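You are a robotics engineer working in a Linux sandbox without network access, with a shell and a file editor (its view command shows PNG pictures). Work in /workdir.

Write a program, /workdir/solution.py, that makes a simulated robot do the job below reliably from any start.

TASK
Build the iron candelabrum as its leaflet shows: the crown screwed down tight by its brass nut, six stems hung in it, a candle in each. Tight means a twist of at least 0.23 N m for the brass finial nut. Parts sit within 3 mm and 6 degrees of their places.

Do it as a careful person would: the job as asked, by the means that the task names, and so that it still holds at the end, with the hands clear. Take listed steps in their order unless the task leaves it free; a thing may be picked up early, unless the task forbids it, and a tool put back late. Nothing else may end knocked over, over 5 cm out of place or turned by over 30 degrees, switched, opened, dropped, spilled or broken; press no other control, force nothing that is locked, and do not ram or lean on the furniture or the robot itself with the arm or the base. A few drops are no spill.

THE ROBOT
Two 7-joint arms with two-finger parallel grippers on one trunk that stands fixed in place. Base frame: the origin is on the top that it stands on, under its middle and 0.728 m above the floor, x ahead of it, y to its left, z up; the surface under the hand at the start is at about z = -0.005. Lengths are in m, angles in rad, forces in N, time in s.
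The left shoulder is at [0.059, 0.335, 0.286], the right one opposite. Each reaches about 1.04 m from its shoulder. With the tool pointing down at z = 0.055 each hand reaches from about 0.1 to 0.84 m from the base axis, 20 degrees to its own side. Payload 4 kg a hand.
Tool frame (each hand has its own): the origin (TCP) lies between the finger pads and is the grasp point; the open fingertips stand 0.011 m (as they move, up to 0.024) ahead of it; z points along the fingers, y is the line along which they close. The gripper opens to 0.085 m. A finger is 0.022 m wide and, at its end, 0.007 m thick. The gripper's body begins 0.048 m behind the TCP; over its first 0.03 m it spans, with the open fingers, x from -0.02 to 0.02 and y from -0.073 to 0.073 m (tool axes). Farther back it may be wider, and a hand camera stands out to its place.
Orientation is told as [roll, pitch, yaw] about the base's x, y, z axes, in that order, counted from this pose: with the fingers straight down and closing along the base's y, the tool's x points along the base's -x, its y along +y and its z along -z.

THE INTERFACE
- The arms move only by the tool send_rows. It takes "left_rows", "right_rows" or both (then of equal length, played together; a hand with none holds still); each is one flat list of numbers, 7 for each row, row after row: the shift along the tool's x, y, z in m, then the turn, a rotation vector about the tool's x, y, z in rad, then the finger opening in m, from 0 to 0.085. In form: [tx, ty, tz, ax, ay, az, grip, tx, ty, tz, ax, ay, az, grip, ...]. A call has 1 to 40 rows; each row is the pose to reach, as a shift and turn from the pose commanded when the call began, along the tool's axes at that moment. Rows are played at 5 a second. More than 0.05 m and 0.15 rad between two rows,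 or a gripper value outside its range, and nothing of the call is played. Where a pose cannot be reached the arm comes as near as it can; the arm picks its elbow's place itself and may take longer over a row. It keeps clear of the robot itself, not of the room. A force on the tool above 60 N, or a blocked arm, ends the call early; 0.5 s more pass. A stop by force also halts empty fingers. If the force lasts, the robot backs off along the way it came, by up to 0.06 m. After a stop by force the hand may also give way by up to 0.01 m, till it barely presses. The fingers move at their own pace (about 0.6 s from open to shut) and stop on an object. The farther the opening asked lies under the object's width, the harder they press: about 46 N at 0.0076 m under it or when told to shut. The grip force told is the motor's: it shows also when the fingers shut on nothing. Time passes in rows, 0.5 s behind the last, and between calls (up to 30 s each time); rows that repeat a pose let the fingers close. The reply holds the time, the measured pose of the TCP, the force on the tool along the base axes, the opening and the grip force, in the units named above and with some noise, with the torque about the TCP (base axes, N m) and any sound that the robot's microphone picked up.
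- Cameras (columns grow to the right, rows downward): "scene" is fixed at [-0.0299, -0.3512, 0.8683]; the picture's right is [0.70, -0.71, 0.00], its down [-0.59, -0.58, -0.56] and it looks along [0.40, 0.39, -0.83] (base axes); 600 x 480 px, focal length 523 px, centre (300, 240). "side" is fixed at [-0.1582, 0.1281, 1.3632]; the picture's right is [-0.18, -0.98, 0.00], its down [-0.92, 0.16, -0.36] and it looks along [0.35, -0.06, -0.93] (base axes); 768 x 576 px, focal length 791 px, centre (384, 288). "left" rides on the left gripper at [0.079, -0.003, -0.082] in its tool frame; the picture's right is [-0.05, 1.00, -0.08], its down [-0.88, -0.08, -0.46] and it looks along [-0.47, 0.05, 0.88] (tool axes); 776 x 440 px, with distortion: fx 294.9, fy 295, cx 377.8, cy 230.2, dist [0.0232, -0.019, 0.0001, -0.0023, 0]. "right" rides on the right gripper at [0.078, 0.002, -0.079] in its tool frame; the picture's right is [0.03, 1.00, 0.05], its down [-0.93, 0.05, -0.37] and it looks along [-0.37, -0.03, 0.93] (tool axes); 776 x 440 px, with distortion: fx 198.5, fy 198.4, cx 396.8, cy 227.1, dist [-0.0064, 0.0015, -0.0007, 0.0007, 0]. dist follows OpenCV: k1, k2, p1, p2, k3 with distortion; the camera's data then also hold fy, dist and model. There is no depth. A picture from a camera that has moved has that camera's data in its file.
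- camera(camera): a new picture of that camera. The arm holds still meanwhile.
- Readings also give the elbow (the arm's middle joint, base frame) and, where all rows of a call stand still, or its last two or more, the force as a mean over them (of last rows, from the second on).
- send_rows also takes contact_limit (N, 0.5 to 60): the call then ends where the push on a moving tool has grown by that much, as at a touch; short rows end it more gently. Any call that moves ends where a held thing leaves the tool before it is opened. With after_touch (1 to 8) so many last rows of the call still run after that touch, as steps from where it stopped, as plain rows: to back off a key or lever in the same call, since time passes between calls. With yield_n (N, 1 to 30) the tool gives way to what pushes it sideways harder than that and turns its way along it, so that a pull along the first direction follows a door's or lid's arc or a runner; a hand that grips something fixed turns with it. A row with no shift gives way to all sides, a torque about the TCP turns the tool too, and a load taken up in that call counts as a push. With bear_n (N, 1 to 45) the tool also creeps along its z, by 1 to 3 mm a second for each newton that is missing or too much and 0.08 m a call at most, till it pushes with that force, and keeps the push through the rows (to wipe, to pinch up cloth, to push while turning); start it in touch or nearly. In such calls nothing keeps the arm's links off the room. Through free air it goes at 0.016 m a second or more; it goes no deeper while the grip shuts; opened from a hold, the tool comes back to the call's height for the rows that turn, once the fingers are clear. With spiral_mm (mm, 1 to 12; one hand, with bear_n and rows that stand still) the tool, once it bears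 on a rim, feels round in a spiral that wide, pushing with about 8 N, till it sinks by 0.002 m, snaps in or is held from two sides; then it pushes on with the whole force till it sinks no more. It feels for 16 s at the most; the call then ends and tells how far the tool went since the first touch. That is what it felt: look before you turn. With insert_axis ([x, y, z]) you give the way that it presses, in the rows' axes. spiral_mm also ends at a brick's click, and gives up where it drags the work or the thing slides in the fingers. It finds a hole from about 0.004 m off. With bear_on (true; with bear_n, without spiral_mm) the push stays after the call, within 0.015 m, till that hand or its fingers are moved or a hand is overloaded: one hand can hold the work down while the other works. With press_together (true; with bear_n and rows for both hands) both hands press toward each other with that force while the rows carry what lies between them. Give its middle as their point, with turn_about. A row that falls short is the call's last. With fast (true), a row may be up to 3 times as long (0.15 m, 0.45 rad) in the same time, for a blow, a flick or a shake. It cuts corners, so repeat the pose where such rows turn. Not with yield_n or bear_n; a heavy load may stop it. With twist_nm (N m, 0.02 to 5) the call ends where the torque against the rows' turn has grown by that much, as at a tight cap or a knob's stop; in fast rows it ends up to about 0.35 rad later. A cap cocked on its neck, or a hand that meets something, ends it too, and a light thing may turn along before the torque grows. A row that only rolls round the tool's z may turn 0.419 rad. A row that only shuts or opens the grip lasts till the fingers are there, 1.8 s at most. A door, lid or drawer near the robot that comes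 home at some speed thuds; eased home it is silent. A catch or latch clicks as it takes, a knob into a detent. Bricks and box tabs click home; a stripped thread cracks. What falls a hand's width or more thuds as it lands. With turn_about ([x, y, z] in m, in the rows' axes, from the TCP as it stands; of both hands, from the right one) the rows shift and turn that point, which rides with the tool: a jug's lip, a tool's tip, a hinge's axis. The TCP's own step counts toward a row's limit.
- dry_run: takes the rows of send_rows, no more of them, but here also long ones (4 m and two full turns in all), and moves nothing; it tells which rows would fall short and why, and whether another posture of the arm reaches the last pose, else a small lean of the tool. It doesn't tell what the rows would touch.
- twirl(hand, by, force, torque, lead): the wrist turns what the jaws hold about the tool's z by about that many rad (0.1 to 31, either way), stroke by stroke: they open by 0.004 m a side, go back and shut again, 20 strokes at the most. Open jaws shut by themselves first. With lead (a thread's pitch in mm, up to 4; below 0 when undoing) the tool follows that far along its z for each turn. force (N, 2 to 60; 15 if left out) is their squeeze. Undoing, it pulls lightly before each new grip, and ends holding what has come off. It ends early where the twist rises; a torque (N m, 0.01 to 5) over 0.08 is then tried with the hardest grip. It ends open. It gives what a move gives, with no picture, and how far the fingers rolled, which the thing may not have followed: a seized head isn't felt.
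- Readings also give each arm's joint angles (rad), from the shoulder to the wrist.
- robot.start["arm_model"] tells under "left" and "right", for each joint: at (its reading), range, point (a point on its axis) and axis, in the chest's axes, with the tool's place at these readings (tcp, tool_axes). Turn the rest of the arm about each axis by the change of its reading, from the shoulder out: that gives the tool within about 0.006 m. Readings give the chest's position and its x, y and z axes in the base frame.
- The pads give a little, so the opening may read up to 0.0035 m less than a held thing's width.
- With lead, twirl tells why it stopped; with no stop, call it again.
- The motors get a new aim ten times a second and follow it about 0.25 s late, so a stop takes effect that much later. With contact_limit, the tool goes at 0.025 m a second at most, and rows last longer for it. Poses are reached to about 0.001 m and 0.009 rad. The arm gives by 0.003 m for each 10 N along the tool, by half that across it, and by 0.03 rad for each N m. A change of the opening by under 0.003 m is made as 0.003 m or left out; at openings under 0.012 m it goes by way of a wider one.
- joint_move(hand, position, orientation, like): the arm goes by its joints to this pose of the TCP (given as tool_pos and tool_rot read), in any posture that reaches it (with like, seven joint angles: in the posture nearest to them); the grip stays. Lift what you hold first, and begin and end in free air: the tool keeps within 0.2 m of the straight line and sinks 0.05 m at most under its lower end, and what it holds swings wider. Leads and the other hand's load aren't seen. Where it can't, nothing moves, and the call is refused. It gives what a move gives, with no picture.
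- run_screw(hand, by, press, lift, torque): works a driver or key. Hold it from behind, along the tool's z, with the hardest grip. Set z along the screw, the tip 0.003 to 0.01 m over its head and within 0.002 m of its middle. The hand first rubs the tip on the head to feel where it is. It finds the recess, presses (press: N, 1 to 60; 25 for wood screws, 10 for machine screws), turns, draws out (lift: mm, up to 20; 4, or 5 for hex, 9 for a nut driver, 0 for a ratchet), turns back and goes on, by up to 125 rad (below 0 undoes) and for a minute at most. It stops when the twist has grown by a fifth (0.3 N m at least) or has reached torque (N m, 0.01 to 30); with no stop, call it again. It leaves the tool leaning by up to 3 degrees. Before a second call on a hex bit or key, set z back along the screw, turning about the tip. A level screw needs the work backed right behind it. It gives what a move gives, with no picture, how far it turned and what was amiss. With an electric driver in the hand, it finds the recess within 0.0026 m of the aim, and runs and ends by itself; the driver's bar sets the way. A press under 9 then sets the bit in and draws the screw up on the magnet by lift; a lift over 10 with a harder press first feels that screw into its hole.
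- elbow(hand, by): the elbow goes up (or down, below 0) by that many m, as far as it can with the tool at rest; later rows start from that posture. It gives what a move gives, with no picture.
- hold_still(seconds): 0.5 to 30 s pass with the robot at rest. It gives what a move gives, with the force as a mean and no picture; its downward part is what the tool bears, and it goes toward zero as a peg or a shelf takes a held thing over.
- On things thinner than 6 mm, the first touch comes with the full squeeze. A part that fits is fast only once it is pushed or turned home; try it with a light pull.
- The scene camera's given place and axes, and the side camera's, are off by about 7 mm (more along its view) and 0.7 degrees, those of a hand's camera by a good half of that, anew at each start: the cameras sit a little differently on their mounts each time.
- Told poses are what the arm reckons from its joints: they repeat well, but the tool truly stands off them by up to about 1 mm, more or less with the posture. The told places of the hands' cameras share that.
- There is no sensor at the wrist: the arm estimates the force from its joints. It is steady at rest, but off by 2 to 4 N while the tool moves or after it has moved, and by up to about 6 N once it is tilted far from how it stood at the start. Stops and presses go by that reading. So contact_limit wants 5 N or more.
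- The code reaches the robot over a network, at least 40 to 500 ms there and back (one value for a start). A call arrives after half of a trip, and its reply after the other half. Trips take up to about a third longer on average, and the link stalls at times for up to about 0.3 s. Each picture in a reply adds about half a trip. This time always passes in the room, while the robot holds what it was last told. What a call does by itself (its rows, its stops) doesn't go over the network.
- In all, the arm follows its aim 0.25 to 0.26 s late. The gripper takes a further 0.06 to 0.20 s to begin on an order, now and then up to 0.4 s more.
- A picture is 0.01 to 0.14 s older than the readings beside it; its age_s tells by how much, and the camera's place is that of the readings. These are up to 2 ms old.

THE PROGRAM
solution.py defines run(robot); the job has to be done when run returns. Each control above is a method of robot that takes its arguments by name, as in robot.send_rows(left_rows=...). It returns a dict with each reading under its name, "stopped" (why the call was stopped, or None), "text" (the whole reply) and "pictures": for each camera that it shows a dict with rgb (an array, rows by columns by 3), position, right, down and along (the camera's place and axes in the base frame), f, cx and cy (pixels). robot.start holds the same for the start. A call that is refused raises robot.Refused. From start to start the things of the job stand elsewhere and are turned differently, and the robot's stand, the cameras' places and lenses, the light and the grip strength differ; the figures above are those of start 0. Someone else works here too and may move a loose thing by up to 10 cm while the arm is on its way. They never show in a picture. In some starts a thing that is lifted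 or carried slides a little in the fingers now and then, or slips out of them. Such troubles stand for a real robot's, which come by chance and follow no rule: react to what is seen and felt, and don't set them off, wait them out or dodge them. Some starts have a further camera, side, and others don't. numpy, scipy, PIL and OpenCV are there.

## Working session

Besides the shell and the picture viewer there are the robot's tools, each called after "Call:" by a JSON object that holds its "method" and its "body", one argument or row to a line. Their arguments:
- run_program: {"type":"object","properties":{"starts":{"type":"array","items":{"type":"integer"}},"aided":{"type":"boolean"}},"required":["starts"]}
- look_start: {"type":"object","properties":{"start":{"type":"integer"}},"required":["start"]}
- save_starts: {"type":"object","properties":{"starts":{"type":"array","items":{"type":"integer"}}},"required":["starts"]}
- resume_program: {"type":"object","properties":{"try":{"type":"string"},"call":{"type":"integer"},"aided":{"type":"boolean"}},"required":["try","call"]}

Start 0 reads:
t: 0.0
left_tool_pos: [0.4243, 0.1764, 0.369]
left_tool_rot: [0.0, 0.0, -0.002]
left_ft_force: [0.0, 0.0, 0.0]
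left_moment: [0.0, 0.0, 0.0]
left_gripper_width: 0.0853
left_grasp_force: 0.0
left_joint angles: [-0.131, 0.26, -0.703, 1.422, 0.168, 1.52, 2.578]
left_elbow: [0.1621, 0.35, 0.6938]
right_tool_pos: [0.4043, -0.2179, 0.375]
right_tool_rot: [0.0, 0.002, 0.0]
right_ft_force: [0.0, 0.0, 0.0]
right_moment: [0.0, 0.0, 0.0]
right_gripper_width: 0.0853
right_grasp_force: 0.1
right_joint angles: [-0.651, 0.368, -1.372, 1.489, 0.36, 1.576, 2.436]
right_elbow: [0.1689, -0.4272, 0.681]
chest position: [-0.0001, -0.0001, 0.2858]
chest axes: [[1.0, 0.0, 0.0], [0.0, 1.0, 0.0], [0.0, 0.0, 1.0]]
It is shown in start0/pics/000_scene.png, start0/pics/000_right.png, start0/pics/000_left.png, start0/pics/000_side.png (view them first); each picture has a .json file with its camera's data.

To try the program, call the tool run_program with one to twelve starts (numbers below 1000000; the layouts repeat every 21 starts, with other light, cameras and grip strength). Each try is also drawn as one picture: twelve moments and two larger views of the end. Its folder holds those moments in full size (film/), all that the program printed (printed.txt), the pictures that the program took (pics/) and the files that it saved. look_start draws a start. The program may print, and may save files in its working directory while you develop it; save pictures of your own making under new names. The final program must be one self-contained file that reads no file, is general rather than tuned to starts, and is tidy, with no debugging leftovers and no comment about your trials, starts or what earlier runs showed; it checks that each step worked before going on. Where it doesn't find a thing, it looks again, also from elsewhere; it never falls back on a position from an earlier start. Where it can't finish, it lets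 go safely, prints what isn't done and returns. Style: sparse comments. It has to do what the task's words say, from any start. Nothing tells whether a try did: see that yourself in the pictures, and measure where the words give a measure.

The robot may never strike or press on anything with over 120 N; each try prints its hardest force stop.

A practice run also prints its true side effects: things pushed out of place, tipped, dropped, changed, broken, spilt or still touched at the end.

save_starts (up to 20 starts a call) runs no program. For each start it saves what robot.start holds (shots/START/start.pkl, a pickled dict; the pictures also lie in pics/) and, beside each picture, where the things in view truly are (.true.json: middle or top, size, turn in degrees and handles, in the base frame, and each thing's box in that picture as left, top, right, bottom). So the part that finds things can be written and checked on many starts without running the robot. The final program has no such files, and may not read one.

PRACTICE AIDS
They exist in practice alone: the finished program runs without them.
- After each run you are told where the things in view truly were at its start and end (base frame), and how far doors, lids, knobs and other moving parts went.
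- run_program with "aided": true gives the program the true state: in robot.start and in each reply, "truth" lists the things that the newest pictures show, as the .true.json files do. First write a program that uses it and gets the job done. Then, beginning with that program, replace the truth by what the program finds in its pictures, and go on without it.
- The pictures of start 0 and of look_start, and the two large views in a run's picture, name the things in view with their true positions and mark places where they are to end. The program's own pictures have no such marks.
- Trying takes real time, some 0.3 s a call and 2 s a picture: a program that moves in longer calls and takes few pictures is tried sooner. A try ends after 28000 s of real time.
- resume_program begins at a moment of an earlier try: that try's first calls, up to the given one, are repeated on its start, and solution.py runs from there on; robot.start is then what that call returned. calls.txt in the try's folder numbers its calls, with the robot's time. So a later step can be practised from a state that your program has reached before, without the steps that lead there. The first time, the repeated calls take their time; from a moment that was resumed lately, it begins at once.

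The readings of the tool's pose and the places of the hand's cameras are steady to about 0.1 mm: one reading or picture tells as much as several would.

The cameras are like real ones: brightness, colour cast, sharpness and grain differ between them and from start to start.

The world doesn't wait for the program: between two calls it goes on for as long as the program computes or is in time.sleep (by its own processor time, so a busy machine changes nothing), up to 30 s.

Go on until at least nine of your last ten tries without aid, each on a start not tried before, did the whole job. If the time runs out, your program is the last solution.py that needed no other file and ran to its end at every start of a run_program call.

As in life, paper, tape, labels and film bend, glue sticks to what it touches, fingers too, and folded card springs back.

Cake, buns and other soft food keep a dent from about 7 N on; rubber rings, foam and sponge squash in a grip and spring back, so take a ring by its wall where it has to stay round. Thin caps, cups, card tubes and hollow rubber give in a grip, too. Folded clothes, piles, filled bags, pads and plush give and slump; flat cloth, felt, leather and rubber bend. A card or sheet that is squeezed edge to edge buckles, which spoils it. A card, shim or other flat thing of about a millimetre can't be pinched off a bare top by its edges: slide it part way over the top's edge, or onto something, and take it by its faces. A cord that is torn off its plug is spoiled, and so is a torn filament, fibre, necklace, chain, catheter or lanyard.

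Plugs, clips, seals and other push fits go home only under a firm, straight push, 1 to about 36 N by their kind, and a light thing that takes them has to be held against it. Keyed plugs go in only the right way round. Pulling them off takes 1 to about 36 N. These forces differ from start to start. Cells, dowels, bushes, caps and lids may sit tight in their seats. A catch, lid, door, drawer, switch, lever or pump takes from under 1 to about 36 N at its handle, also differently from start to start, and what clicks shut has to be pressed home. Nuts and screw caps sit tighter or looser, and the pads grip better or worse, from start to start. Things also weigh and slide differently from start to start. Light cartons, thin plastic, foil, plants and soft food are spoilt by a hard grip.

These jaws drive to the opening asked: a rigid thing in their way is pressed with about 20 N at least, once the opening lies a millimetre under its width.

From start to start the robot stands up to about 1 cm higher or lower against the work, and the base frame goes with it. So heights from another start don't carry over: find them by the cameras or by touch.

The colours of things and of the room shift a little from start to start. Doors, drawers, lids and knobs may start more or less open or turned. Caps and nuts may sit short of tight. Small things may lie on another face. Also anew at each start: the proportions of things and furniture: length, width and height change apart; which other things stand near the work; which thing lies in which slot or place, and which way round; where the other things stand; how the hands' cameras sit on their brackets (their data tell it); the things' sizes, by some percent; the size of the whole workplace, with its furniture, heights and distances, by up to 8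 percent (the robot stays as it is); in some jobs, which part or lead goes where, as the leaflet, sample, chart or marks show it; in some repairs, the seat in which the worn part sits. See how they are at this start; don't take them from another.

```bash
cd /workdir; ls -laR . | head -50; cat start0/pics/*.json; nproc; free -g; python3 -c "import cv2, scipy, numpy; print(cv2.__version__, scipy.__version__, numpy.__version__)"
```

```text
.:
total 16
drwxr-xr-x  4 agent agent 4096 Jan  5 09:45 .
drwxr-xr-x 22 root  root  4096 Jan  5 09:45 ..
drwxr-xr-x  2 agent agent 4096 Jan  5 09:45 pics
drwxr-xr-x  3 agent agent 4096 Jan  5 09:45 start0

./pics:
total 8
drwxr-xr-x 2 agent agent 4096 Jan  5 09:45 .
drwxr-xr-x 4 agent agent 4096 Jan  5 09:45 ..

./start0:
total 12
drwxr-xr-x 3 agent agent 4096 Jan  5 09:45 .
drwxr-xr-x 4 agent agent 4096 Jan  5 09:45 ..
drwxr-xr-x 2 agent agent 4096 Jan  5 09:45 pics

./start0/pics:
total 2072
drwxr-xr-x 2 agent agent   4096 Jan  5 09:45 .
drwxr-xr-x 3 agent agent   4096 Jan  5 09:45 ..
-rw-r--r-- 1 agent agent    274 Jan  1  1970 000_left.json
-rw-r--r-- 1 agent agent 475119 Jan  1  1970 000_left.png
-rw-r--r-- 1 agent agent    278 Jan  1  1970 000_right.json
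-rw-r--r-- 1 agent agent 535331 Jan  1  1970 000_right.png
-rw-r--r-- 1 agent agent    197 Jan  1  1970 000_scene.json
-rw-r--r-- 1 agent agent 461798 Jan  1  1970 000_scene.png
-rw-r--r-- 1 agent agent    200 Jan  1  1970 000_side.json
-rw-r--r-- 1 agent agent 621710 Jan  1  1970 000_side.png
{"position": [0.3453, 0.173, 0.4507], "right": [0.0496, 0.9952, 0.0837], "down": [0.8835, -0.0829, 0.461], "along": [0.4658, 0.0511, -0.8834], "f": 294.9, "cx": 377.8, "cy": 230.2, "fy": 295.0, "dist": [0.0232, -0.019, 0.0001, -0.0023, 0], "model": "radial", "age_s": 0.025}{"position": [0.3275, -0.2151, 0.4552], "right": [-0.0332, 0.9981, -0.0502], "down": [0.928, 0.0495, 0.3693], "along": [0.3711, -0.0344, -0.928], "f": 198.5, "cx": 396.8, "cy": 227.1, "fy": 198.4, "dist": [-0.0064, 0.0015, -0.0007, 0.0007, 0], "model": "radial", "age_s": 0.025}{"position": [-0.0299, -0.3512, 0.8683], "right": [0.6992, -0.7149, 0.0], "down": [-0.5925, -0.5795, -0.5595], "along": [0.4, 0.3912, -0.8288], "f": 523.2, "cx": 300.0, "cy": 240.0, "age_s": 0.106}{"position": [-0.1582, 0.1281, 1.3632], "right": [-0.1754, -0.9845, 0.0], "down": [-0.9201, 0.1639, -0.3558], "along": [0.3502, -0.0624, -0.9346], "f": 791.3, "cx": 384.0, "cy": 288.0, "age_s": 0.078}2
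               total        used        free      shared  buff/cache   available
Mem:               3           0           3           0           0           3
Swap:              0           0           0
4.12.0 1.16.1 2.3.5
```

View /workdir/start0/pics/000_scene.png

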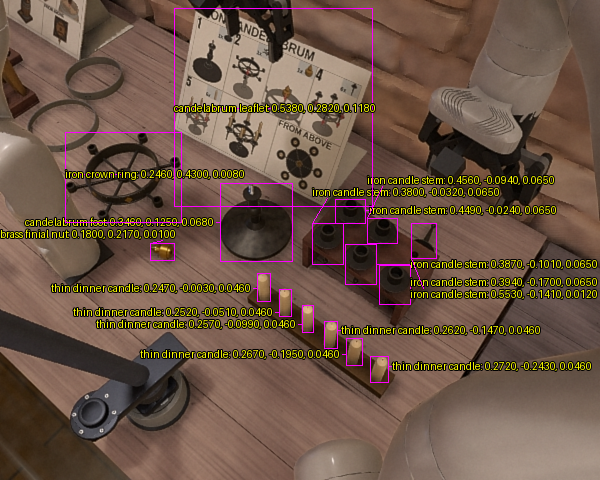

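View /workdir/start0/pics/000_side.png

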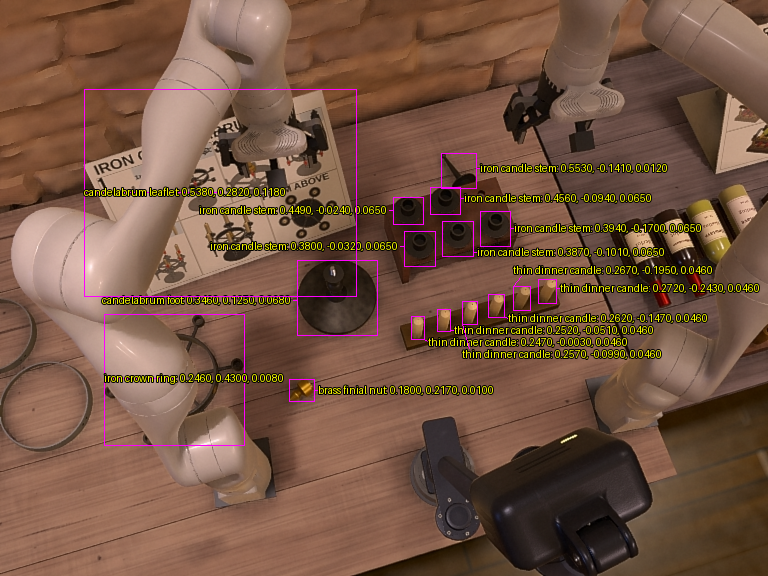

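View /workdir/start0/pics/000_left.png

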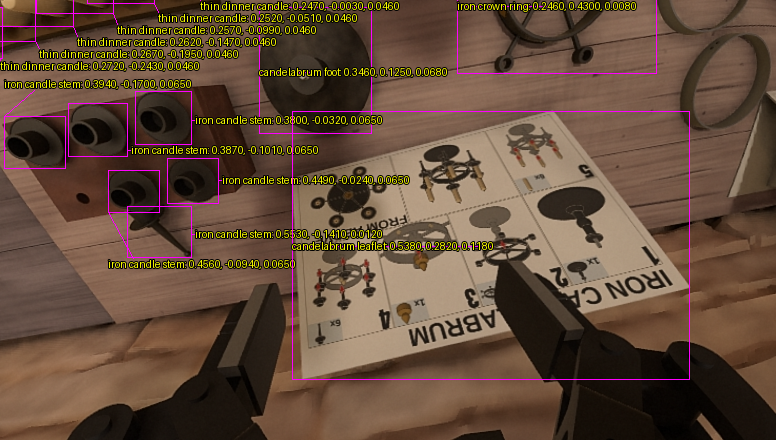

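View /workdir/start0/pics/000_right.png

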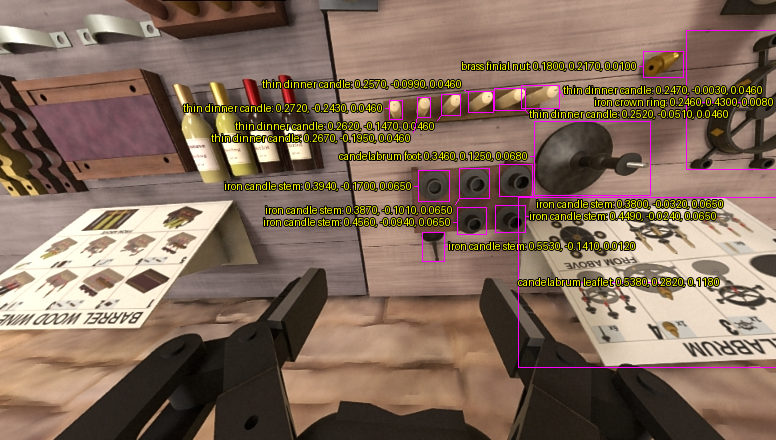

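Call:
{"method": "save_starts", "body": {
  "starts": [0,1,2,3,4,5,6,7,8,9,10,11,12,13,14,15,16,17,18,19]
}}

```text
shots/0: start.pkl, pics/000_scene.true.json, pics/000_right.true.json, pics/000_left.true.json, pics/000_side.true.json
start 1: the simulator could not run this start; take another
shots/2: start.pkl, pics/000_scene.true.json, pics/000_right.true.json, pics/000_left.true.json, pics/000_side.true.json
shots/3: start.pkl, pics/000_scene.true.json, pics/000_right.true.json, pics/000_left.true.json, pics/000_side.true.json
shots/4: start.pkl, pics/000_scene.true.json, pics/000_right.true.json, pics/000_left.true.json, pics/000_side.true.json
shots/5: start.pkl, pics/000_scene.true.json, pics/000_right.true.json, pics/000_left.true.json, pics/000_side.true.json
shots/6: start.pkl, pics/000_scene.true.json, pics/000_right.true.json, pics/000_left.true.json, pics/000_side.true.json
shots/7: start.pkl, pics/000_scene.true.json, pics/000_right.true.json, pics/000_left.true.json, pics/000_side.true.json
shots/8: start.pkl, pics/000_scene.true.json, pics/000_right.true.json, pics/000_left.true.json, pics/000_side.true.json
start 9: the simulator could not run this start; take another
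shots/10: start.pkl, pics/000_scene.true.json, pics/000_right.true.json, pics/000_left.true.json, pics/000_side.true.json
shots/11: start.pkl, pics/000_scene.true.json, pics/000_right.true.json, pics/000_left.true.json, pics/000_side.true.json
shots/12: start.pkl, pics/000_scene.true.json, pics/000_right.true.json, pics/000_left.true.json, pics/000_side.true.json
shots/13: start.pkl, pics/000_scene.true.json, pics/000_right.true.json, pics/000_left.true.json, pics/000_side.true.json
shots/14: start.pkl, pics/000_scene.true.json, pics/000_right.true.json, pics/000_left.true.json, pics/000_side.true.json
shots/15: start.pkl, pics/000_scene.true.json, pics/000_right.true.json, pics/000_left.true.json, pics/000_side.true.json
shots/16: start.pkl, pics/000_scene.true.json, pics/000_right.true.json, pics/000_left.true.json, pics/000_side.true.json
shots/17: start.pkl, pics/000_scene.true.json, pics/000_right.true.json, pics/000_left.true.json, pics/000_side.true.json
shots/18: start.pkl, pics/000_scene.true.json, pics/000_right.true.json, pics/000_left.true.json, pics/000_side.true.json
shots/19: start.pkl, pics/000_scene.true.json, pics/000_right.true.json, pics/000_left.true.json, pics/000_side.true.json
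```

```bash
cd /workdir; ls -R shots/0; cat shots/0/pics/*scene.true.json
```

```text
shots/0:
pics
start.pkl

shots/0/pics:
000_left.json
000_left.png
000_left.true.json
000_right.json
000_right.png
000_right.true.json
000_scene.json
000_scene.png
000_scene.true.json
000_side.json
000_side.png
000_side.true.json
{"time_s": 0.0, "things": [{"name": "candelabrum foot", "centre": [0.346, 0.125, 0.068], "size": [0.145, 0.145, 0.146], "yaw": 40.0, "tilt": 0, "foot_top_z": [-0.005, 0.141], "box": [220, 183, 292, 261]}, {"name": "iron crown ring", "centre": [0.246, 0.43, 0.008], "size": [0.242, 0.212, 0.027], "yaw": -88.0, "tilt": 0, "foot_top_z": [-0.005, 0.022], "box": [65, 132, 181, 222]}, {"name": "iron candle stem", "centre": [0.38, -0.032, 0.065], "size": [0.052, 0.052, 0.111], "yaw": -84.0, "tilt": 0, "foot_top_z": [0.01, 0.12], "box": [312, 223, 343, 264]}, {"name": "thin dinner candle", "centre": [0.247, -0.003, 0.046], "size": [0.019, 0.019, 0.091], "yaw": -84.0, "tilt": 0, "foot_top_z": [0.001, 0.091], "box": [257, 273, 270, 301]}, {"name": "iron candle stem", "centre": [0.387, -0.101, 0.065], "size": [0.052, 0.052, 0.111], "yaw": -84.0, "tilt": 0, "foot_top_z": [0.01, 0.12], "box": [345, 244, 376, 284]}, {"name": "thin dinner candle", "centre": [0.252, -0.051, 0.046], "size": [0.019, 0.019, 0.091], "yaw": -84.0, "tilt": 0, "foot_top_z": [0.001, 0.091], "box": [279, 289, 291, 316]}, {"name": "iron candle stem", "centre": [0.394, -0.17, 0.065], "size": [0.052, 0.052, 0.111], "yaw": -84.0, "tilt": 0, "foot_top_z": [0.01, 0.12], "box": [379, 265, 410, 304]}, {"name": "thin dinner candle", "centre": [0.257, -0.099, 0.046], "size": [0.019, 0.019, 0.091], "yaw": -84.0, "tilt": 0, "foot_top_z": [0.001, 0.091], "box": [302, 305, 313, 332]}, {"name": "iron candle stem", "centre":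 [0.449, -0.024, 0.065], "size": [0.052, 0.052, 0.111], "yaw": -84.0, "tilt": 0, "foot_top_z": [0.01, 0.12], "box": [335, 199, 365, 223]}, {"name": "thin dinner candle", "centre": [0.262, -0.147, 0.046], "size": [0.019, 0.019, 0.091], "yaw": -84.0, "tilt": 0, "foot_top_z": [0.001, 0.091], "box": [324, 321, 337, 348]}, {"name": "iron candle stem", "centre": [0.456, -0.094, 0.065], "size": [0.052, 0.052, 0.111], "yaw": -84.0, "tilt": 0, "foot_top_z": [0.01, 0.12], "box": [367, 218, 397, 243]}, {"name": "thin dinner candle", "centre": [0.267, -0.195, 0.046], "size": [0.019, 0.019, 0.091], "yaw": -84.0, "tilt": 0, "foot_top_z": [0.001, 0.091], "box": [346, 338, 362, 365]}, {"name": "iron candle stem", "centre": [0.553, -0.141, 0.012], "size": [0.052, 0.052, 0.111], "yaw": 133.0, "tilt": 76, "foot_top_z": [-0.035, 0.059], "box": [411, 223, 436, 258]}, {"name": "thin dinner candle", "centre": [0.272, -0.243, 0.046], "size": [0.019, 0.019, 0.091], "yaw": -84.0, "tilt": 0, "foot_top_z": [0.001, 0.091], "box": [370, 356, 388, 382]}, {"name": "brass finial nut", "centre": [0.18, 0.217, 0.01], "size": [0.031, 0.031, 0.044], "yaw": 121.0, "tilt": 90, "foot_top_z": [-0.005, 0.026], "box": [150, 243, 174, 260]}, {"name": "candelabrum leaflet", "centre": [0.538, 0.282, 0.118], "size": [0.406, 0.187, 0.247], "yaw": -80.0, "tilt": 0, "foot_top_z": [-0.005, 0.242], "box": [174, 8, 372, 206]}]}
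```

Call:
{"method": "save_starts", "body": {
  "starts": [20,22,30,21,23,24,25,26,43,51]
}}

```text
shots/20: start.pkl, pics/000_scene.true.json, pics/000_right.true.json, pics/000_left.true.json, pics/000_side.true.json
shots/22: start.pkl, pics/000_scene.true.json, pics/000_right.true.json, pics/000_left.true.json, pics/000_side.true.json
shots/30: start.pkl, pics/000_scene.true.json, pics/000_right.true.json, pics/000_left.true.json, pics/000_side.true.json
shots/21: start.pkl, pics/000_scene.true.json, pics/000_right.true.json, pics/000_left.true.json, pics/000_side.true.json
shots/23: start.pkl, pics/000_scene.true.json, pics/000_right.true.json, pics/000_left.true.json, pics/000_side.true.json
shots/24: start.pkl, pics/000_scene.true.json, pics/000_right.true.json, pics/000_left.true.json, pics/000_side.true.json
shots/25: start.pkl, pics/000_scene.true.json, pics/000_right.true.json, pics/000_left.true.json, pics/000_side.true.json
shots/26: start.pkl, pics/000_scene.true.json, pics/000_right.true.json, pics/000_left.true.json, pics/000_side.true.json
shots/43: start.pkl, pics/000_scene.true.json, pics/000_right.true.json, pics/000_left.true.json, pics/000_side.true.json
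shots/51: start.pkl, pics/000_scene.true.json, pics/000_right.true.json, pics/000_left.true.json, pics/000_side.true.json
```

```bash
cd /workdir; mkdir -p dev; cat > dev/truth.py <<'E'
import json,glob,os,pickle
def truth(s):
    out=[]
    for f in glob.glob(f'/workdir/shots/{s}/pics/*.true.json'):
        for t in json.load(open(f))['things']:
            if not any(t['name']==o['name'] and t['centre']==o['centre'] for o in out): out.append(t)
    return out
def starts(): return sorted(int(x) for x in os.listdir('/workdir/shots') if os.path.exists(f'/workdir/shots/{x}/start.pkl'))
if __name__=='__main__':
  for s in starts():
    T=truth(s)
    print('==',s)
    for n in ['candelabrum foot','iron crown ring','brass finial nut','candelabrum leaflet']:
        for t in T:
            if t['name']==n: print('  ',n[-8:],t['centre'],t['size'],t['yaw'],t['tilt'],t['foot_top_z'])
    for n in ['iron candle stem','thin dinner candle']:
        L=[t for t in T if t['name']==n]
        print('  ',n[-6:],L[0]['size'],L[0]['foot_top_z'],L[0]['yaw'],[(t['centre'][:2])+([t['tilt'],t['yaw']] if t['tilt'] else []) for t in L])
    o=[t['name'] for t in T if t['name'] not in ['candelabrum foot','iron crown ring','brass finial nut','candelabrum leaflet','iron candle stem','thin dinner candle']]
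    if o: print(o)
E
python3 dev/truth.py; python3 -c "
import pickle
d=pickle.load(open('shots/0/start.pkl','rb'))
for k,v in d.items():
    if k!='pictures': print(k,':',v)
print({k:v for k,v in d['pictures']['left'].items() if k!='rgb'})
"
```

```text
== 0
   rum foot [0.346, 0.125, 0.068] [0.145, 0.145, 0.146] 40.0 0 [-0.005, 0.141]
   own ring [0.246, 0.43, 0.008] [0.242, 0.212, 0.027] -88.0 0 [-0.005, 0.022]
   nial nut [0.18, 0.217, 0.01] [0.031, 0.031, 0.044] 121.0 90 [-0.005, 0.026]
    leaflet [0.538, 0.282, 0.118] [0.406, 0.187, 0.247] -80.0 0 [-0.005, 0.242]
   e stem [0.052, 0.052, 0.111] [0.01, 0.12] -84.0 [[0.38, -0.032], [0.387, -0.101], [0.394, -0.17], [0.449, -0.024], [0.456, -0.094], [0.553, -0.141, 76, 133.0]]
   candle [0.019, 0.019, 0.091] [0.001, 0.091] -84.0 [[0.247, -0.003], [0.252, -0.051], [0.257, -0.099], [0.262, -0.147], [0.267, -0.195], [0.272, -0.243]]
== 2
   rum foot [0.292, -0.224, 0.063] [0.137, 0.137, 0.138] 144.0 0 [-0.006, 0.132]
   own ring [0.245, 0.088, 0.007] [0.229, 0.2, 0.026] -22.0 0 [-0.006, 0.02]
   nial nut [0.233, -0.049, 0.009] [0.029, 0.029, 0.042] -10.0 90 [-0.006, 0.023]
    leaflet [0.494, -0.08, 0.114] [0.42, 0.193, 0.24] -86.0 0 [-0.006, 0.235]
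   e stem [0.049, 0.049, 0.104] [0.008, 0.113] -86.0 [[0.377, -0.36], [0.381, -0.426], [0.386, -0.491], [0.442, -0.356], [0.447, -0.422], [0.451, -0.487]]
   candle [0.018, 0.018, 0.086] [0.0, 0.085] -86.0 [[0.26, -0.329], [0.263, -0.374], [0.266, -0.42], [0.269, -0.465], [0.272, -0.511], [0.275, -0.556]]
== 3
   rum foot [0.305, 0.04, 0.059] [0.135, 0.135, 0.136] 68.0 0 [-0.009, 0.127]
   own ring [0.3, 0.368, 0.004] [0.226, 0.197, 0.025] -169.0 0 [-0.009, 0.016]
   nial nut [0.218, 0.201, 0.005] [0.029, 0.029, 0.041] 70.0 90 [-0.009, 0.02]
    leaflet [0.556, 0.119, 0.118] [0.393, 0.2, 0.254] -94.0 0 [-0.009, 0.245]
   e stem [0.049, 0.049, 0.103] [0.005, 0.108] -92.0 [[0.375, -0.138], [0.373, -0.202], [0.371, -0.267], [0.499, -0.136, 76, -165.0], [0.58, -0.218, 76, -94.0], [0.436, -0.269]]
   candle [0.018, 0.018, 0.085] [-0.004, 0.081] -92.0 [[0.263, -0.096], [0.262, -0.141], [0.26, -0.186], [0.259, -0.231], [0.258, -0.276], [0.256, -0.32]]
== 4
   rum foot [0.334, -0.243, 0.068] [0.142, 0.142, 0.143] -106.0 0 [-0.004, 0.139]
   own ring [0.216, 0.102, 0.009] [0.238, 0.208, 0.027] 33.0 0 [-0.004, 0.022]
   nial nut [0.274, -0.079, 0.011] [0.03, 0.03, 0.044] 70.0 90 [-0.004, 0.026]
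   e stem [0.051, 0.051, 0.109] [0.011, 0.119] -84.0 [[0.378, -0.411], [0.385, -0.479], [0.384, -0.591, 2, 126.0], [0.586, -0.412, 76, 93.0], [0.453, -0.472], [0.527, -0.572, 76, 167.0]]
   candle [0.019, 0.019, 0.089] [0.002, 0.091] -84.0 [[0.249, -0.383], [0.254, -0.43], [0.259, -0.478], [0.264, -0.525], [0.268, -0.572], [0.273, -0.619]]
['turned oak post']
== 5
   rum foot [0.284, 0.1, 0.071] [0.143, 0.143, 0.144] 39.0 0 [-0.002, 0.143]
   own ring [0.337, 0.433, 0.012] [0.24, 0.21, 0.027] -103.0 0 [-0.002, 0.025]
   nial nut [0.25, 0.262, 0.014] [0.031, 0.031, 0.044] -60.0 90 [-0.002, 0.029]
    leaflet [0.579, 0.184, 0.138] [0.467, 0.195, 0.279] -93.0 0 [-0.002, 0.277]
   e stem [0.052, 0.052, 0.11] [0.013, 0.123] -93.0 [[0.341, -0.085], [0.337, -0.153], [0.333, -0.222], [0.516, -0.097, 76, -44.0], [0.521, -0.177, 76, -65.0], [0.443, -0.261, 76, -150.0]]
   candle [0.019, 0.019, 0.09] [0.004, 0.094] -93.0 [[0.218, -0.036], [0.215, -0.084], [0.213, -0.132], [0.21, -0.18], [0.207, -0.227], [0.204, -0.275]]
== 6
   rum foot [0.411, 0.219, 0.065] [0.142, 0.142, 0.143] -157.0 0 [-0.007, 0.137]
   own ring [0.26, 0.434, 0.007] [0.238, 0.208, 0.027] -7.0 0 [-0.007, 0.02]
   nial nut [0.182, 0.147, 0.009] [0.03, 0.03, 0.044] -117.0 90 [-0.007, 0.024]
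    leaflet [0.615, 0.27, 0.114] [0.408, 0.189, 0.241] -83.0 0 [-0.007, 0.234]
   e stem [0.051, 0.051, 0.109] [0.008, 0.117] -85.0 [[0.433, -0.047], [0.439, -0.115], [0.444, -0.183], [0.501, -0.041], [0.586, -0.081, 76, 32.0], [0.546, -0.202, 1, -33.0]]
   candle [0.019, 0.019, 0.089] [-0.001, 0.088] -85.0 [[0.303, -0.017], [0.307, -0.064], [0.312, -0.111], [0.316, -0.159], [0.32, -0.206], [0.324, -0.253]]
== 7
   rum foot [0.223, 0.016, 0.064] [0.141, 0.141, 0.141] 53.0 0 [-0.006, 0.135]
   own ring [0.266, 0.275, 0.007] [0.235, 0.206, 0.026] 177.0 0 [-0.006, 0.02]
   nial nut [0.075, 0.163, 0.009] [0.03, 0.03, 0.043] -67.0 90 [-0.006, 0.024]
   e stem [0.051, 0.051, 0.107] [0.008, 0.115] -96.0 [[0.274, -0.198], [0.267, -0.265], [0.26, -0.333], [0.341, -0.205], [0.439, -0.287, 76, -148.0], [0.328, -0.339]]
   candle [0.019, 0.019, 0.088] [-0.001, 0.087] -96.0 [[0.158, -0.146], [0.154, -0.193], [0.149, -0.24], [0.144, -0.286], [0.139, -0.333], [0.135, -0.379]]
['opened syrah bottle']
== 8
   rum foot [0.342, 0.054, 0.07] [0.15, 0.15, 0.151] -135.0 0 [-0.005, 0.145]
   own ring [0.415, 0.354, 0.008] [0.25, 0.219, 0.028] -84.0 0 [-0.005, 0.022]
   nial nut [0.136, 0.25, 0.01] [0.032, 0.032, 0.046] 78.0 90 [-0.005, 0.026]
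   e stem [0.054, 0.054, 0.114] [0.01, 0.124] -93.0 [[0.43, -0.167], [0.426, -0.239], [0.422, -0.31], [0.502, -0.171], [0.498, -0.243], [0.494, -0.315]]
   candle [0.02, 0.02, 0.094] [0.001, 0.094] -93.0 [[0.298, -0.117], [0.295, -0.167], [0.292, -0.217], [0.289, -0.266], [0.286, -0.316], [0.283, -0.366]]
['small red wine bottle']
== 10
   rum foot [0.279, 0.087, 0.068] [0.146, 0.146, 0.147] -114.0 0 [-0.006, 0.141]
   own ring [0.47, 0.404, 0.008] [0.244, 0.213, 0.027] -21.0 0 [-0.006, 0.021]
   nial nut [0.257, 0.302, 0.01] [0.031, 0.031, 0.045] 144.0 90 [-0.006, 0.025]
    leaflet [0.606, 0.045, 0.14] [0.46, 0.213, 0.291] -134.0 0 [-0.006, 0.285]
   e stem [0.052, 0.052, 0.111] [0.009, 0.12] -134.0 [[0.209, -0.097], [0.161, -0.147], [0.055, -0.159, 76, 102.0], [0.303, -0.215, 76, 57.0], [0.211, -0.195], [0.162, -0.246]]
   candle [0.019, 0.019, 0.091] [0.0, 0.091] -134.0 [[0.153, 0.015], [0.119, -0.019], [0.086, -0.054], [0.052, -0.089], [0.018, -0.124], [-0.016, -0.159]]
== 11
   rum foot [0.406, 0.197, 0.076] [0.153, 0.153, 0.154] 166.0 0 [-0.001, 0.154]
   own ring [0.339, 0.449, 0.013] [0.257, 0.224, 0.029] 179.0 0 [-0.001, 0.028]
   nial nut [0.196, 0.252, 0.015] [0.033, 0.033, 0.047] -49.0 90 [-0.001, 0.032]
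    leaflet [0.65, 0.229, 0.133] [0.438, 0.207, 0.268] -100.0 0 [-0.001, 0.267]
   e stem [0.055, 0.055, 0.117] [0.015, 0.132] -93.0 [[0.441, -0.077], [0.437, -0.151], [0.433, -0.224], [0.611, -0.077, 76, -21.0], [0.511, -0.155], [0.605, -0.267, 76, 163.0]]
   candle [0.02, 0.02, 0.096] [0.005, 0.101] -93.0 [[0.296, -0.025], [0.294, -0.076], [0.291, -0.127], [0.288, -0.178], [0.285, -0.229], [0.282, -0.28]]
== 12
   rum foot [0.292, -0.113, 0.065] [0.14, 0.14, 0.141] -88.0 0 [-0.006, 0.135]
   own ring [0.206, 0.161, 0.008] [0.234, 0.205, 0.026] -177.0 0 [-0.006, 0.021]
   nial nut [0.322, 0.01, 0.009] [0.03, 0.03, 0.043] -26.0 90 [-0.006, 0.024]
    leaflet [0.544, 0.019, 0.122] [0.419, 0.181, 0.255] -81.0 0 [-0.006, 0.25]
   e stem [0.05, 0.05, 0.107] [0.009, 0.116] -88.0 [[0.406, -0.299], [0.408, -0.366], [0.34, -0.458, 61, -99.0], [0.557, -0.298, 76, 30.0], [0.475, -0.363], [0.477, -0.431]]
   candle [0.019, 0.019, 0.088] [0.0, 0.088] -88.0 [[0.277, -0.263], [0.279, -0.309], [0.28, -0.356], [0.282, -0.403], [0.273, -0.44, 23, -105.0], [0.285, -0.496]]
== 13
   rum foot [0.351, 0.126, 0.069] [0.14, 0.14, 0.141] -71.0 0 [-0.002, 0.139]
   own ring [0.262, 0.334, 0.011] [0.234, 0.205, 0.026] 105.0 0 [-0.002, 0.025]
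   nial nut [0.083, 0.076, 0.013] [0.03, 0.03, 0.043] 128.0 90 [-0.002, 0.028]
    leaflet [0.544, 0.182, 0.118] [0.406, 0.168, 0.24] -86.0 0 [-0.002, 0.239]
   e stem [0.05, 0.05, 0.107] [0.013, 0.12] -87.0 [[0.345, -0.08], [0.349, -0.147], [0.352, -0.214], [0.412, -0.076], [0.416, -0.143], [0.505, -0.199, 76, 82.0]]
   candle [0.019, 0.019, 0.088] [0.004, 0.092] -87.0 [[0.216, -0.047], [0.218, -0.093], [0.221, -0.14], [0.224, -0.186], [0.226, -0.233], [0.229, -0.279]]
== 14
   rum foot [0.333, 0.028, 0.061] [0.135, 0.135, 0.136] 8.0 0 [-0.007, 0.129]
   own ring [0.329, 0.368, 0.005] [0.227, 0.198, 0.025] -74.0 0 [-0.007, 0.018]
   nial nut [0.129, 0.177, 0.007] [0.029, 0.029, 0.042] -29.0 90 [-0.007, 0.022]
   e stem [0.049, 0.049, 0.103] [0.007, 0.11] -94.0 [[0.338, -0.112], [0.333, -0.177], [0.329, -0.242], [0.403, -0.116], [0.472, -0.17, 76, -136.0], [0.535, -0.24, 76, -29.0]]
   candle [0.018, 0.018, 0.085] [-0.002, 0.083] -94.0 [[0.217, -0.066], [0.214, -0.111], [0.211, -0.156], [0.208, -0.201], [0.205, -0.246], [0.202, -0.291]]
['opened merlot bottle']
== 15
   rum foot [0.29, 0.122, 0.061] [0.139, 0.139, 0.14] -127.0 0 [-0.009, 0.131]
   own ring [0.254, 0.385, 0.004] [0.233, 0.204, 0.026] -81.0 0 [-0.009, 0.017]
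   nial nut [0.032, 0.166, 0.006] [0.03, 0.03, 0.043] -73.0 90 [-0.009, 0.021]
    leaflet [0.491, 0.24, 0.115] [0.392, 0.18, 0.248] -82.0 0 [-0.009, 0.238]
   e stem [0.05, 0.05, 0.106] [0.005, 0.111] -85.0 [[0.316, -0.081], [0.321, -0.147], [0.256, -0.253, 61, -85.0], [0.456, -0.069, 76, -14.0], [0.461, -0.137, 76, -77.0], [0.448, -0.228, 76, -160.0]]
   candle [0.019, 0.019, 0.087] [-0.004, 0.084] -85.0 [[0.194, -0.05], [0.198, -0.097], [0.202, -0.143], [0.205, -0.189], [0.202, -0.229, 16, -95.0], [0.207, -0.288, 14, -58.0]]
== 16
   rum foot [0.32, 0.216, 0.072] [0.149, 0.149, 0.15] -20.0 0 [-0.003, 0.148]
   own ring [0.384, 0.468, 0.011] [0.25, 0.219, 0.028] -84.0 0 [-0.003, 0.025]
   nial nut [0.186, 0.395, 0.013] [0.032, 0.032, 0.046] -141.0 90 [-0.003, 0.029]
    leaflet [0.621, 0.088, 0.133] [0.43, 0.197, 0.272] -89.0 0 [-0.003, 0.269]
   e stem [0.054, 0.054, 0.114] [0.013, 0.127] -88.0 [[0.401, -0.091], [0.404, -0.162], [0.406, -0.234], [0.473, -0.088], [0.476, -0.16], [0.565, -0.193, 76, 99.0]]
   candle [0.02, 0.02, 0.094] [0.003, 0.097] -88.0 [[0.268, -0.053], [0.269, -0.103], [0.271, -0.153], [0.273, -0.202], [0.275, -0.252], [0.276, -0.302]]
== 17
   rum foot [0.468, 0.014, 0.071] [0.145, 0.145, 0.146] 161.0 0 [-0.002, 0.144]
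   own ring [0.407, 0.33, 0.011] [0.243, 0.213, 0.027] -94.0 0 [-0.002, 0.025]
   nial nut [0.216, 0.259, 0.013] [0.031, 0.031, 0.045] -107.0 90 [-0.002, 0.029]
    leaflet [0.663, 0.129, 0.117] [0.378, 0.178, 0.237] -93.0 0 [-0.002, 0.235]
   e stem [0.052, 0.052, 0.111] [0.013, 0.124] -94.0 [[0.431, -0.112], [0.335, -0.193, 61, -128.0], [0.422, -0.251], [0.5, -0.116], [0.496, -0.186], [0.491, -0.255]]
   candle [0.019, 0.019, 0.091] [0.004, 0.095] -94.0 [[0.304, -0.061], [0.301, -0.11], [0.295, -0.152, 10, -101.0], [0.252, -0.228, 115, 12.0], [0.291, -0.255], [0.288, -0.303]]
== 18
   rum foot [0.411, -0.174, 0.065] [0.139, 0.139, 0.139] 82.0 0 [-0.005, 0.134]
   own ring [0.255, 0.111, 0.008] [0.232, 0.203, 0.026] 121.0 0 [-0.005, 0.021]
   nial nut [0.235, -0.14, 0.01] [0.03, 0.03, 0.042] -15.0 90 [-0.005, 0.024]
    leaflet [0.596, -0.056, 0.131] [0.394, 0.196, 0.272] -87.0 0 [-0.005, 0.267]
   e stem [0.05, 0.05, 0.106] [0.009, 0.115] -85.0 [[0.441, -0.346], [0.446, -0.412], [0.452, -0.479], [0.507, -0.341], [0.589, -0.404, 76, -138.0], [0.584, -0.477, 76, -93.0]]
   candle [0.018, 0.018, 0.087] [0.0, 0.087] -85.0 [[0.315, -0.317], [0.319, -0.363], [0.323, -0.409], [0.327, -0.455], [0.331, -0.501], [0.335, -0.547]]
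== 19
   rum foot [0.34, 0.012, 0.064] [0.144, 0.144, 0.144] 45.0 0 [-0.008, 0.136]
   own ring [0.262, 0.334, 0.005] [0.24, 0.21, 0.027] -14.0 0 [-0.008, 0.019]
   nial nut [0.33, 0.181, 0.007] [0.031, 0.031, 0.044] -27.0 90 [-0.008, 0.023]
   e stem [0.052, 0.052, 0.11] [-0.039, 0.058] 168.0 [[0.346, -0.147, 76, 168.0], [0.422, -0.228], [0.422, -0.297], [0.491, -0.159], [0.491, -0.227], [0.545, -0.275, 76, 162.0]]
   candle [0.019, 0.019, 0.09] [-0.002, 0.088] -90.0 [[0.292, -0.118], [0.292, -0.166], [0.292, -0.214], [0.293, -0.262], [0.293, -0.309], [0.293, -0.357]]
['opened syrah bottle']
== 20
   rum foot [0.252, 0.068, 0.077] [0.155, 0.155, 0.157] 158.0 0 [-0.001, 0.155]
   own ring [0.268, 0.45, 0.013] [0.26, 0.227, 0.029] -86.0 0 [-0.001, 0.028]
   nial nut [0.081, 0.221, 0.015] [0.033, 0.033, 0.048] -159.0 90 [-0.001, 0.032]
   e stem [0.056, 0.056, 0.119] [0.015, 0.134] -89.0 [[0.326, -0.124], [0.328, -0.198], [0.329, -0.273], [0.459, -0.146, 76, 171.0], [0.402, -0.197], [0.501, -0.319, 76, -35.0]]
   candle [0.021, 0.021, 0.097] [0.005, 0.102] -89.0 [[0.193, -0.082], [0.194, -0.134], [0.195, -0.186], [0.196, -0.238], [0.197, -0.289], [0.198, -0.341]]
['framed grape picture']
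== 21
   rum foot [0.391, 0.029, 0.072] [0.152, 0.152, 0.153] 40.0 0 [-0.005, 0.148]
   own ring [0.287, 0.37, 0.009] [0.255, 0.223, 0.028] -87.0 0 [-0.005, 0.023]
   nial nut [0.141, 0.202, 0.011] [0.033, 0.033, 0.047] 137.0 90 [-0.005, 0.027]
    leaflet [0.616, 0.168, 0.14] [0.458, 0.21, 0.29] -85.0 0 [-0.005, 0.284]
   e stem [0.055, 0.055, 0.116] [0.011, 0.127] -84.0 [[0.425, -0.147], [0.433, -0.22], [0.44, -0.293], [0.498, -0.14], [0.505, -0.213], [0.602, -0.28, 76, 177.0]]
   candle [0.02, 0.02, 0.095] [0.001, 0.097] -84.0 [[0.292, -0.118], [0.298, -0.168], [0.303, -0.219], [0.308, -0.269], [0.313, -0.32], [0.319, -0.37]]
== 22
   rum foot [0.186, -0.201, 0.069] [0.143, 0.143, 0.144] 105.0 0 [-0.003, 0.141]
   own ring [0.212, 0.068, 0.011] [0.239, 0.209, 0.027] -99.0 0 [-0.003, 0.024]
   nial nut [0.39, -0.24, 0.012] [0.03, 0.03, 0.044] -175.0 90 [-0.003, 0.028]
    leaflet [0.548, -0.14, 0.139] [0.449, 0.206, 0.283] -88.0 0 [-0.003, 0.281]
   e stem [0.051, 0.051, 0.109] [0.012, 0.121] -89.0 [[0.41, -0.442], [0.411, -0.51], [0.412, -0.579], [0.494, -0.398, 2, -154.0], [0.48, -0.509], [0.555, -0.588, 76, -4.0]]
   candle [0.019, 0.019, 0.089] [0.003, 0.092] -89.0 [[0.283, -0.404], [0.284, -0.452], [0.285, -0.499], [0.286, -0.547], [0.287, -0.594], [0.288, -0.642]]
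== 23
   rum foot [0.292, -0.224, 0.063] [0.137, 0.137, 0.138] 144.0 0 [-0.006, 0.132]
   own ring [0.245, 0.088, 0.007] [0.229, 0.2, 0.026] -22.0 0 [-0.006, 0.02]
   nial nut [0.233, -0.049, 0.009] [0.029, 0.029, 0.042] -10.0 90 [-0.006, 0.023]
    leaflet [0.494, -0.08, 0.114] [0.42, 0.193, 0.24] -86.0 0 [-0.006, 0.235]
   e stem [0.049, 0.049, 0.104] [0.008, 0.113] -86.0 [[0.377, -0.36], [0.381, -0.426], [0.386, -0.491], [0.442, -0.356], [0.447, -0.422], [0.451, -0.487]]
   candle [0.018, 0.018, 0.086] [0.0, 0.085] -86.0 [[0.26, -0.329], [0.263, -0.374], [0.266, -0.42], [0.269, -0.465], [0.272, -0.511], [0.275, -0.556]]
== 24
   rum foot [0.305, 0.04, 0.059] [0.135, 0.135, 0.136] 68.0 0 [-0.009, 0.127]
   own ring [0.3, 0.368, 0.004] [0.226, 0.197, 0.025] -169.0 0 [-0.009, 0.016]
   nial nut [0.218, 0.201, 0.005] [0.029, 0.029, 0.041] 70.0 90 [-0.009, 0.02]
    leaflet [0.556, 0.119, 0.118] [0.393, 0.2, 0.254] -94.0 0 [-0.009, 0.245]
   e stem [0.049, 0.049, 0.103] [0.005, 0.108] -92.0 [[0.375, -0.138], [0.373, -0.202], [0.371, -0.267], [0.509, -0.156, 76, -167.0], [0.51, -0.224, 76, -106.0], [0.436, -0.269]]
   candle [0.018, 0.018, 0.085] [-0.004, 0.081] -92.0 [[0.263, -0.096], [0.262, -0.141], [0.26, -0.186], [0.259, -0.231], [0.258, -0.276], [0.256, -0.32]]
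== 25
   rum foot [0.37, 0.158, 0.072] [0.15, 0.15, 0.151] -106.0 0 [-0.004, 0.147]
   own ring [0.328, 0.492, 0.01] [0.251, 0.22, 0.028] 42.0 0 [-0.004, 0.024]
   nial nut [0.129, 0.242, 0.012] [0.032, 0.032, 0.046] 100.0 90 [-0.004, 0.028]
    leaflet [0.65, 0.276, 0.124] [0.464, 0.212, 0.257] -84.0 0 [-0.004, 0.253]
   e stem [0.054, 0.054, 0.115] [0.011, 0.126] -84.0 [[0.423, -0.01], [0.43, -0.081], [0.411, -0.198, 1, 126.0], [0.61, 0.007, 76, -83.0], [0.502, -0.074], [0.608, -0.119, 76, 135.0]]
   candle [0.02, 0.02, 0.094] [0.002, 0.096] -84.0 [[0.275, 0.019], [0.28, -0.031], [0.286, -0.081], [0.291, -0.131], [0.296, -0.181], [0.301, -0.231]]
== 26
   rum foot [0.284, 0.1, 0.071] [0.143, 0.143, 0.144] 39.0 0 [-0.002, 0.143]
   own ring [0.337, 0.433, 0.012] [0.24, 0.21, 0.027] -103.0 0 [-0.002, 0.025]
   nial nut [0.25, 0.262, 0.014] [0.031, 0.031, 0.044] -60.0 90 [-0.002, 0.029]
    leaflet [0.579, 0.184, 0.138] [0.467, 0.195, 0.279] -93.0 0 [-0.002, 0.277]
   e stem [0.052, 0.052, 0.11] [0.013, 0.123] -93.0 [[0.341, -0.085], [0.337, -0.153], [0.333, -0.222], [0.52, -0.101, 76, -54.0], [0.522, -0.178, 76, -66.0], [0.454, -0.253, 76, -154.0]]
   candle [0.019, 0.019, 0.09] [0.004, 0.094] -93.0 [[0.218, -0.036], [0.215, -0.084], [0.213, -0.132], [0.21, -0.18], [0.207, -0.227], [0.204, -0.275]]
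== 30
   rum foot [0.409, 0.077, 0.063] [0.14, 0.14, 0.141] -79.0 0 [-0.007, 0.134]
   own ring [0.341, 0.391, 0.006] [0.235, 0.205, 0.026] 66.0 0 [-0.007, 0.019]
   nial nut [0.184, 0.155, 0.008] [0.03, 0.03, 0.043] -23.0 90 [-0.007, 0.023]
    leaflet [0.639, 0.117, 0.125] [0.42, 0.193, 0.265] -97.0 0 [-0.007, 0.258]
   e stem [0.05, 0.05, 0.107] [0.007, 0.114] -96.0 [[0.399, -0.105], [0.392, -0.172], [0.385, -0.239], [0.466, -0.112], [0.565, -0.147, 76, -108.0], [0.54, -0.233, 76, -139.0]]
   candle [0.019, 0.019, 0.088] [-0.002, 0.086] -96.0 [[0.277, -0.053], [0.272, -0.1], [0.268, -0.146], [0.263, -0.193], [0.258, -0.239], [0.253, -0.286]]
== 43
   rum foot [0.195, -0.205, 0.065] [0.136, 0.136, 0.137] 105.0 0 [-0.003, 0.134]
   own ring [0.222, 0.076, 0.01] [0.227, 0.198, 0.025] -109.0 0 [-0.003, 0.023]
   nial nut [0.389, -0.246, 0.012] [0.029, 0.029, 0.042] 175.0 90 [-0.003, 0.026]
    leaflet [0.535, -0.143, 0.132] [0.427, 0.196, 0.27] -88.0 0 [-0.003, 0.267]
   e stem [0.049, 0.049, 0.104] [0.011, 0.115] -89.0 [[0.407, -0.431], [0.409, -0.496], [0.41, -0.561], [0.484, -0.389, 1, -155.0], [0.474, -0.495], [0.564, -0.587, 76, 37.0]]
   candle [0.018, 0.018, 0.085] [0.003, 0.088] -89.0 [[0.287, -0.395], [0.288, -0.44], [0.289, -0.486], [0.29, -0.531], [0.291, -0.576], [0.292, -0.621]]
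== 51
   rum foot [0.323, 0.051, 0.066] [0.147, 0.147, 0.148] -87.0 0 [-0.007, 0.14]
   own ring [0.258, 0.342, 0.006] [0.245, 0.215, 0.027] 89.0 0 [-0.007, 0.02]
   nial nut [0.131, 0.142, 0.008] [0.031, 0.031, 0.045] 24.0 90 [-0.007, 0.024]
    leaflet [0.535, 0.089, 0.12] [0.378, 0.187, 0.255] -95.0 0 [-0.007, 0.248]
   e stem [0.053, 0.053, 0.112] [0.008, 0.12] -96.0 [[0.293, -0.124], [0.286, -0.194], [0.279, -0.264], [0.363, -0.131], [0.438, -0.174, 76, -91.0], [0.448, -0.226, 76, 162.0]]
   candle [0.02, 0.02, 0.092] [-0.002, 0.09] -96.0 [[0.179, -0.07], [0.174, -0.118], [0.169, -0.167], [0.164, -0.216], [0.159, -0.264], [0.154, -0.313]]
stopped : None
text : t: 0.0
left_tool_pos: [0.4243, 0.1764, 0.369]
left_tool_rot: [0.0, 0.0, -0.002]
left_ft_force: [0.0, 0.0, 0.0]
left_moment: [0.0, 0.0, 0.0]
left_gripper_width: 0.0853
left_grasp_force: 0.0
left_joint angles: [-0.131, 0.26, -0.703, 1.422, 0.168, 1.52, 2.578]
left_elbow: [0.1621, 0.35, 0.6938]
right_tool_pos: [0.4043, -0.2179, 0.375]
right_tool_rot: [0.0, 0.002, 0.0]
right_ft_force: [0.0, 0.0, 0.0]
right_moment: [0.0, 0.0, 0.0]
right_gripper_width: 0.0853
right_grasp_force: 0.1
right_joint angles: [-0.651, 0.368, -1.372, 1.489, 0.36, 1.576, 2.436]
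right_elbow: [0.1689, -0.4272, 0.681]
chest position: [-0.0001, -0.0001, 0.2858]
chest axes: [[1.0, 0.0, 0.0], [0.0, 1.0, 0.0], [0.0, 0.0, 1.0]]
t : 0.0
left_tool_pos : [0.4243, 0.1764, 0.369]
left_tool_rot : [0.0, 0.0, -0.002]
left_ft_force : [0.0, 0.0, 0.0]
left_moment : [0.0, 0.0, 0.0]
left_gripper_width : 0.0853
left_grasp_force : 0.0
left_joint angles : [-0.131, 0.26, -0.703, 1.422, 0.168, 1.52, 2.578]
left_elbow : [0.1621, 0.35, 0.6938]
right_tool_pos : [0.4043, -0.2179, 0.375]
right_tool_rot : [0.0, 0.002, 0.0]
right_ft_force : [0.0, 0.0, 0.0]
right_moment : [0.0, 0.0, 0.0]
right_gripper_width : 0.0853
right_grasp_force : 0.1
right_joint angles : [-0.651, 0.368, -1.372, 1.489, 0.36, 1.576, 2.436]
right_elbow : [0.1689, -0.4272, 0.681]
chest position : [-0.0001, -0.0001, 0.2858]
chest axes : [[1.0, 0.0, 0.0], [0.0, 1.0, 0.0], [0.0, 0.0, 1.0]]
arm_model : {'left': {'at': [-0.13073, 0.26005, -0.70407, 1.42209, 0.1672, 1.51948, 2.5775], 'range': [[-3.05433, 3.05433], [-2.19911, 2.19911], [-3.05433, 3.05433], [0.03491, 2.53073], [-3.05433, 3.05433], [-2.04204, 2.04204], [-3.05433, 3.05433]], 'point': [[0.06, 0.33, -0.1283], [0.0593, 0.3353, 0.0], [0.1121, 0.3487, 0.2033], [0.1624, 0.3504, 0.4077], [0.3349, 0.2336, 0.3982], [0.4242, 0.1769, 0.3928], [0.4242, 0.1766, 0.2254]], 'axis': [[0.0, 0.0, -1.0], [-0.1304, 0.9915, 0.0], [0.255, 0.0335, 0.9664], [0.5208, 0.8373, -0.1665], [0.8435, -0.5347, -0.0506], [0.5354, 0.8446, -0.0003], [0.0004, -0.0007, -1.0]], 'slides': [False, False, False, False, False, False, False], 'tcp': [0.4242, 0.1765, 0.0833], 'tool_axes': [[-1.0, 0.0009, -0.0004], [0.0009, 1.0, -0.0007], [0.0004, -0.0007, -1.0]]}, 'right': {'at': [-0.65118, 0.36792, -1.37131, 1.48929, 0.35971, 1.57638, 2.43665], 'range': [[-3.05433, 3.05433], [-2.19911, 2.19911],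 [-3.05433, 3.05433], [0.03491, 2.53073], [-3.05433, 3.05433], [-2.04204, 2.04204], [-3.05433, 3.05433]], 'point': [[0.06, -0.33, -0.1283], [0.0567, -0.3343, 0.0], [0.1131, -0.3852, 0.1963], [0.1694, -0.4265, 0.3949], [0.3243, -0.287, 0.3982], [0.4049, -0.2182, 0.3987], [0.4046, -0.2181, 0.2312]], 'axis': [[0.0, 0.0, 1.0], [0.6061, 0.7954, 0.0], [-0.2861, 0.218, -0.9331], [-0.6074, 0.7119, 0.3525], [-0.7619, -0.6477, -0.0049], [-0.6477, 0.7619, 0.0006], [0.0009, 0.0, 1.0]], 'slides': [False, False, False, False, False, False, False], 'tcp': [0.4045, -0.2181, 0.0892], 'tool_axes': [[-1.0, 0.0005, 0.0009], [0.0005, 1.0, 0.0], [-0.0009, 0.0, -1.0]]}}
{'position': array([0.3453, 0.173 , 0.4507]), 'right': array([0.0496, 0.9952, 0.0837]), 'down': array([ 0.8835, -0.0829,  0.461 ]), 'along': array([ 0.4658,  0.0511, -0.8834]), 'f': 294.9, 'cx': 377.8, 'cy': 230.2, 'fy': 295.0, 'dist': array([ 0.0232, -0.019 ,  0.0001, -0.0023,  0.    ]), 'model': 'radial', 'age_s': 0.025}
```

```bash
cd /workdir; cat > dev/mont.py <<'E'
import sys,cv2,numpy as np
def mont(files,out,cols=3,scale=1.0,labels=None):
    ims=[cv2.imread(f) if isinstance(f,str) else f for f in files]
    ims=[cv2.resize(i,None,fx=scale,fy=scale,interpolation=cv2.INTER_AREA if scale<1 else cv2.INTER_CUBIC) for i in ims]
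    h=max(i.shape[0] for i in ims);w=max(i.shape[1] for i in ims)
    rows=(len(ims)+cols-1)//cols
    M=np.zeros((rows*h,cols*w,3),np.uint8)
    for k,i in enumerate(ims):
        y,x=k//cols*h,k%cols*w
        M[y:y+i.shape[0],x:x+i.shape[1]]=i
        lab=labels[k] if labels else (files[k].replace('/workdir/','').replace('pics/','') if isinstance(files[k],str) else str(k))
        cv2.putText(M,lab,(x+3,y+14),cv2.FONT_HERSHEY_SIMPLEX,0.5,(0,255,0),1)
    cv2.imwrite(out,M)
if __name__=='__main__':
    mont(sys.argv[4:],sys.argv[1],int(sys.argv[2]),float(sys.argv[3]))
E
mkdir -p v; python3 dev/mont.py v/a.png 3 1 shots/{2,4,10,12,17,22}/pics/000_scene.png;  python3 dev/mont.py v/b.png 3 1 shots/{3,7,15,19,20,16}/pics/000_scene.png
```

```text
(no output)
```

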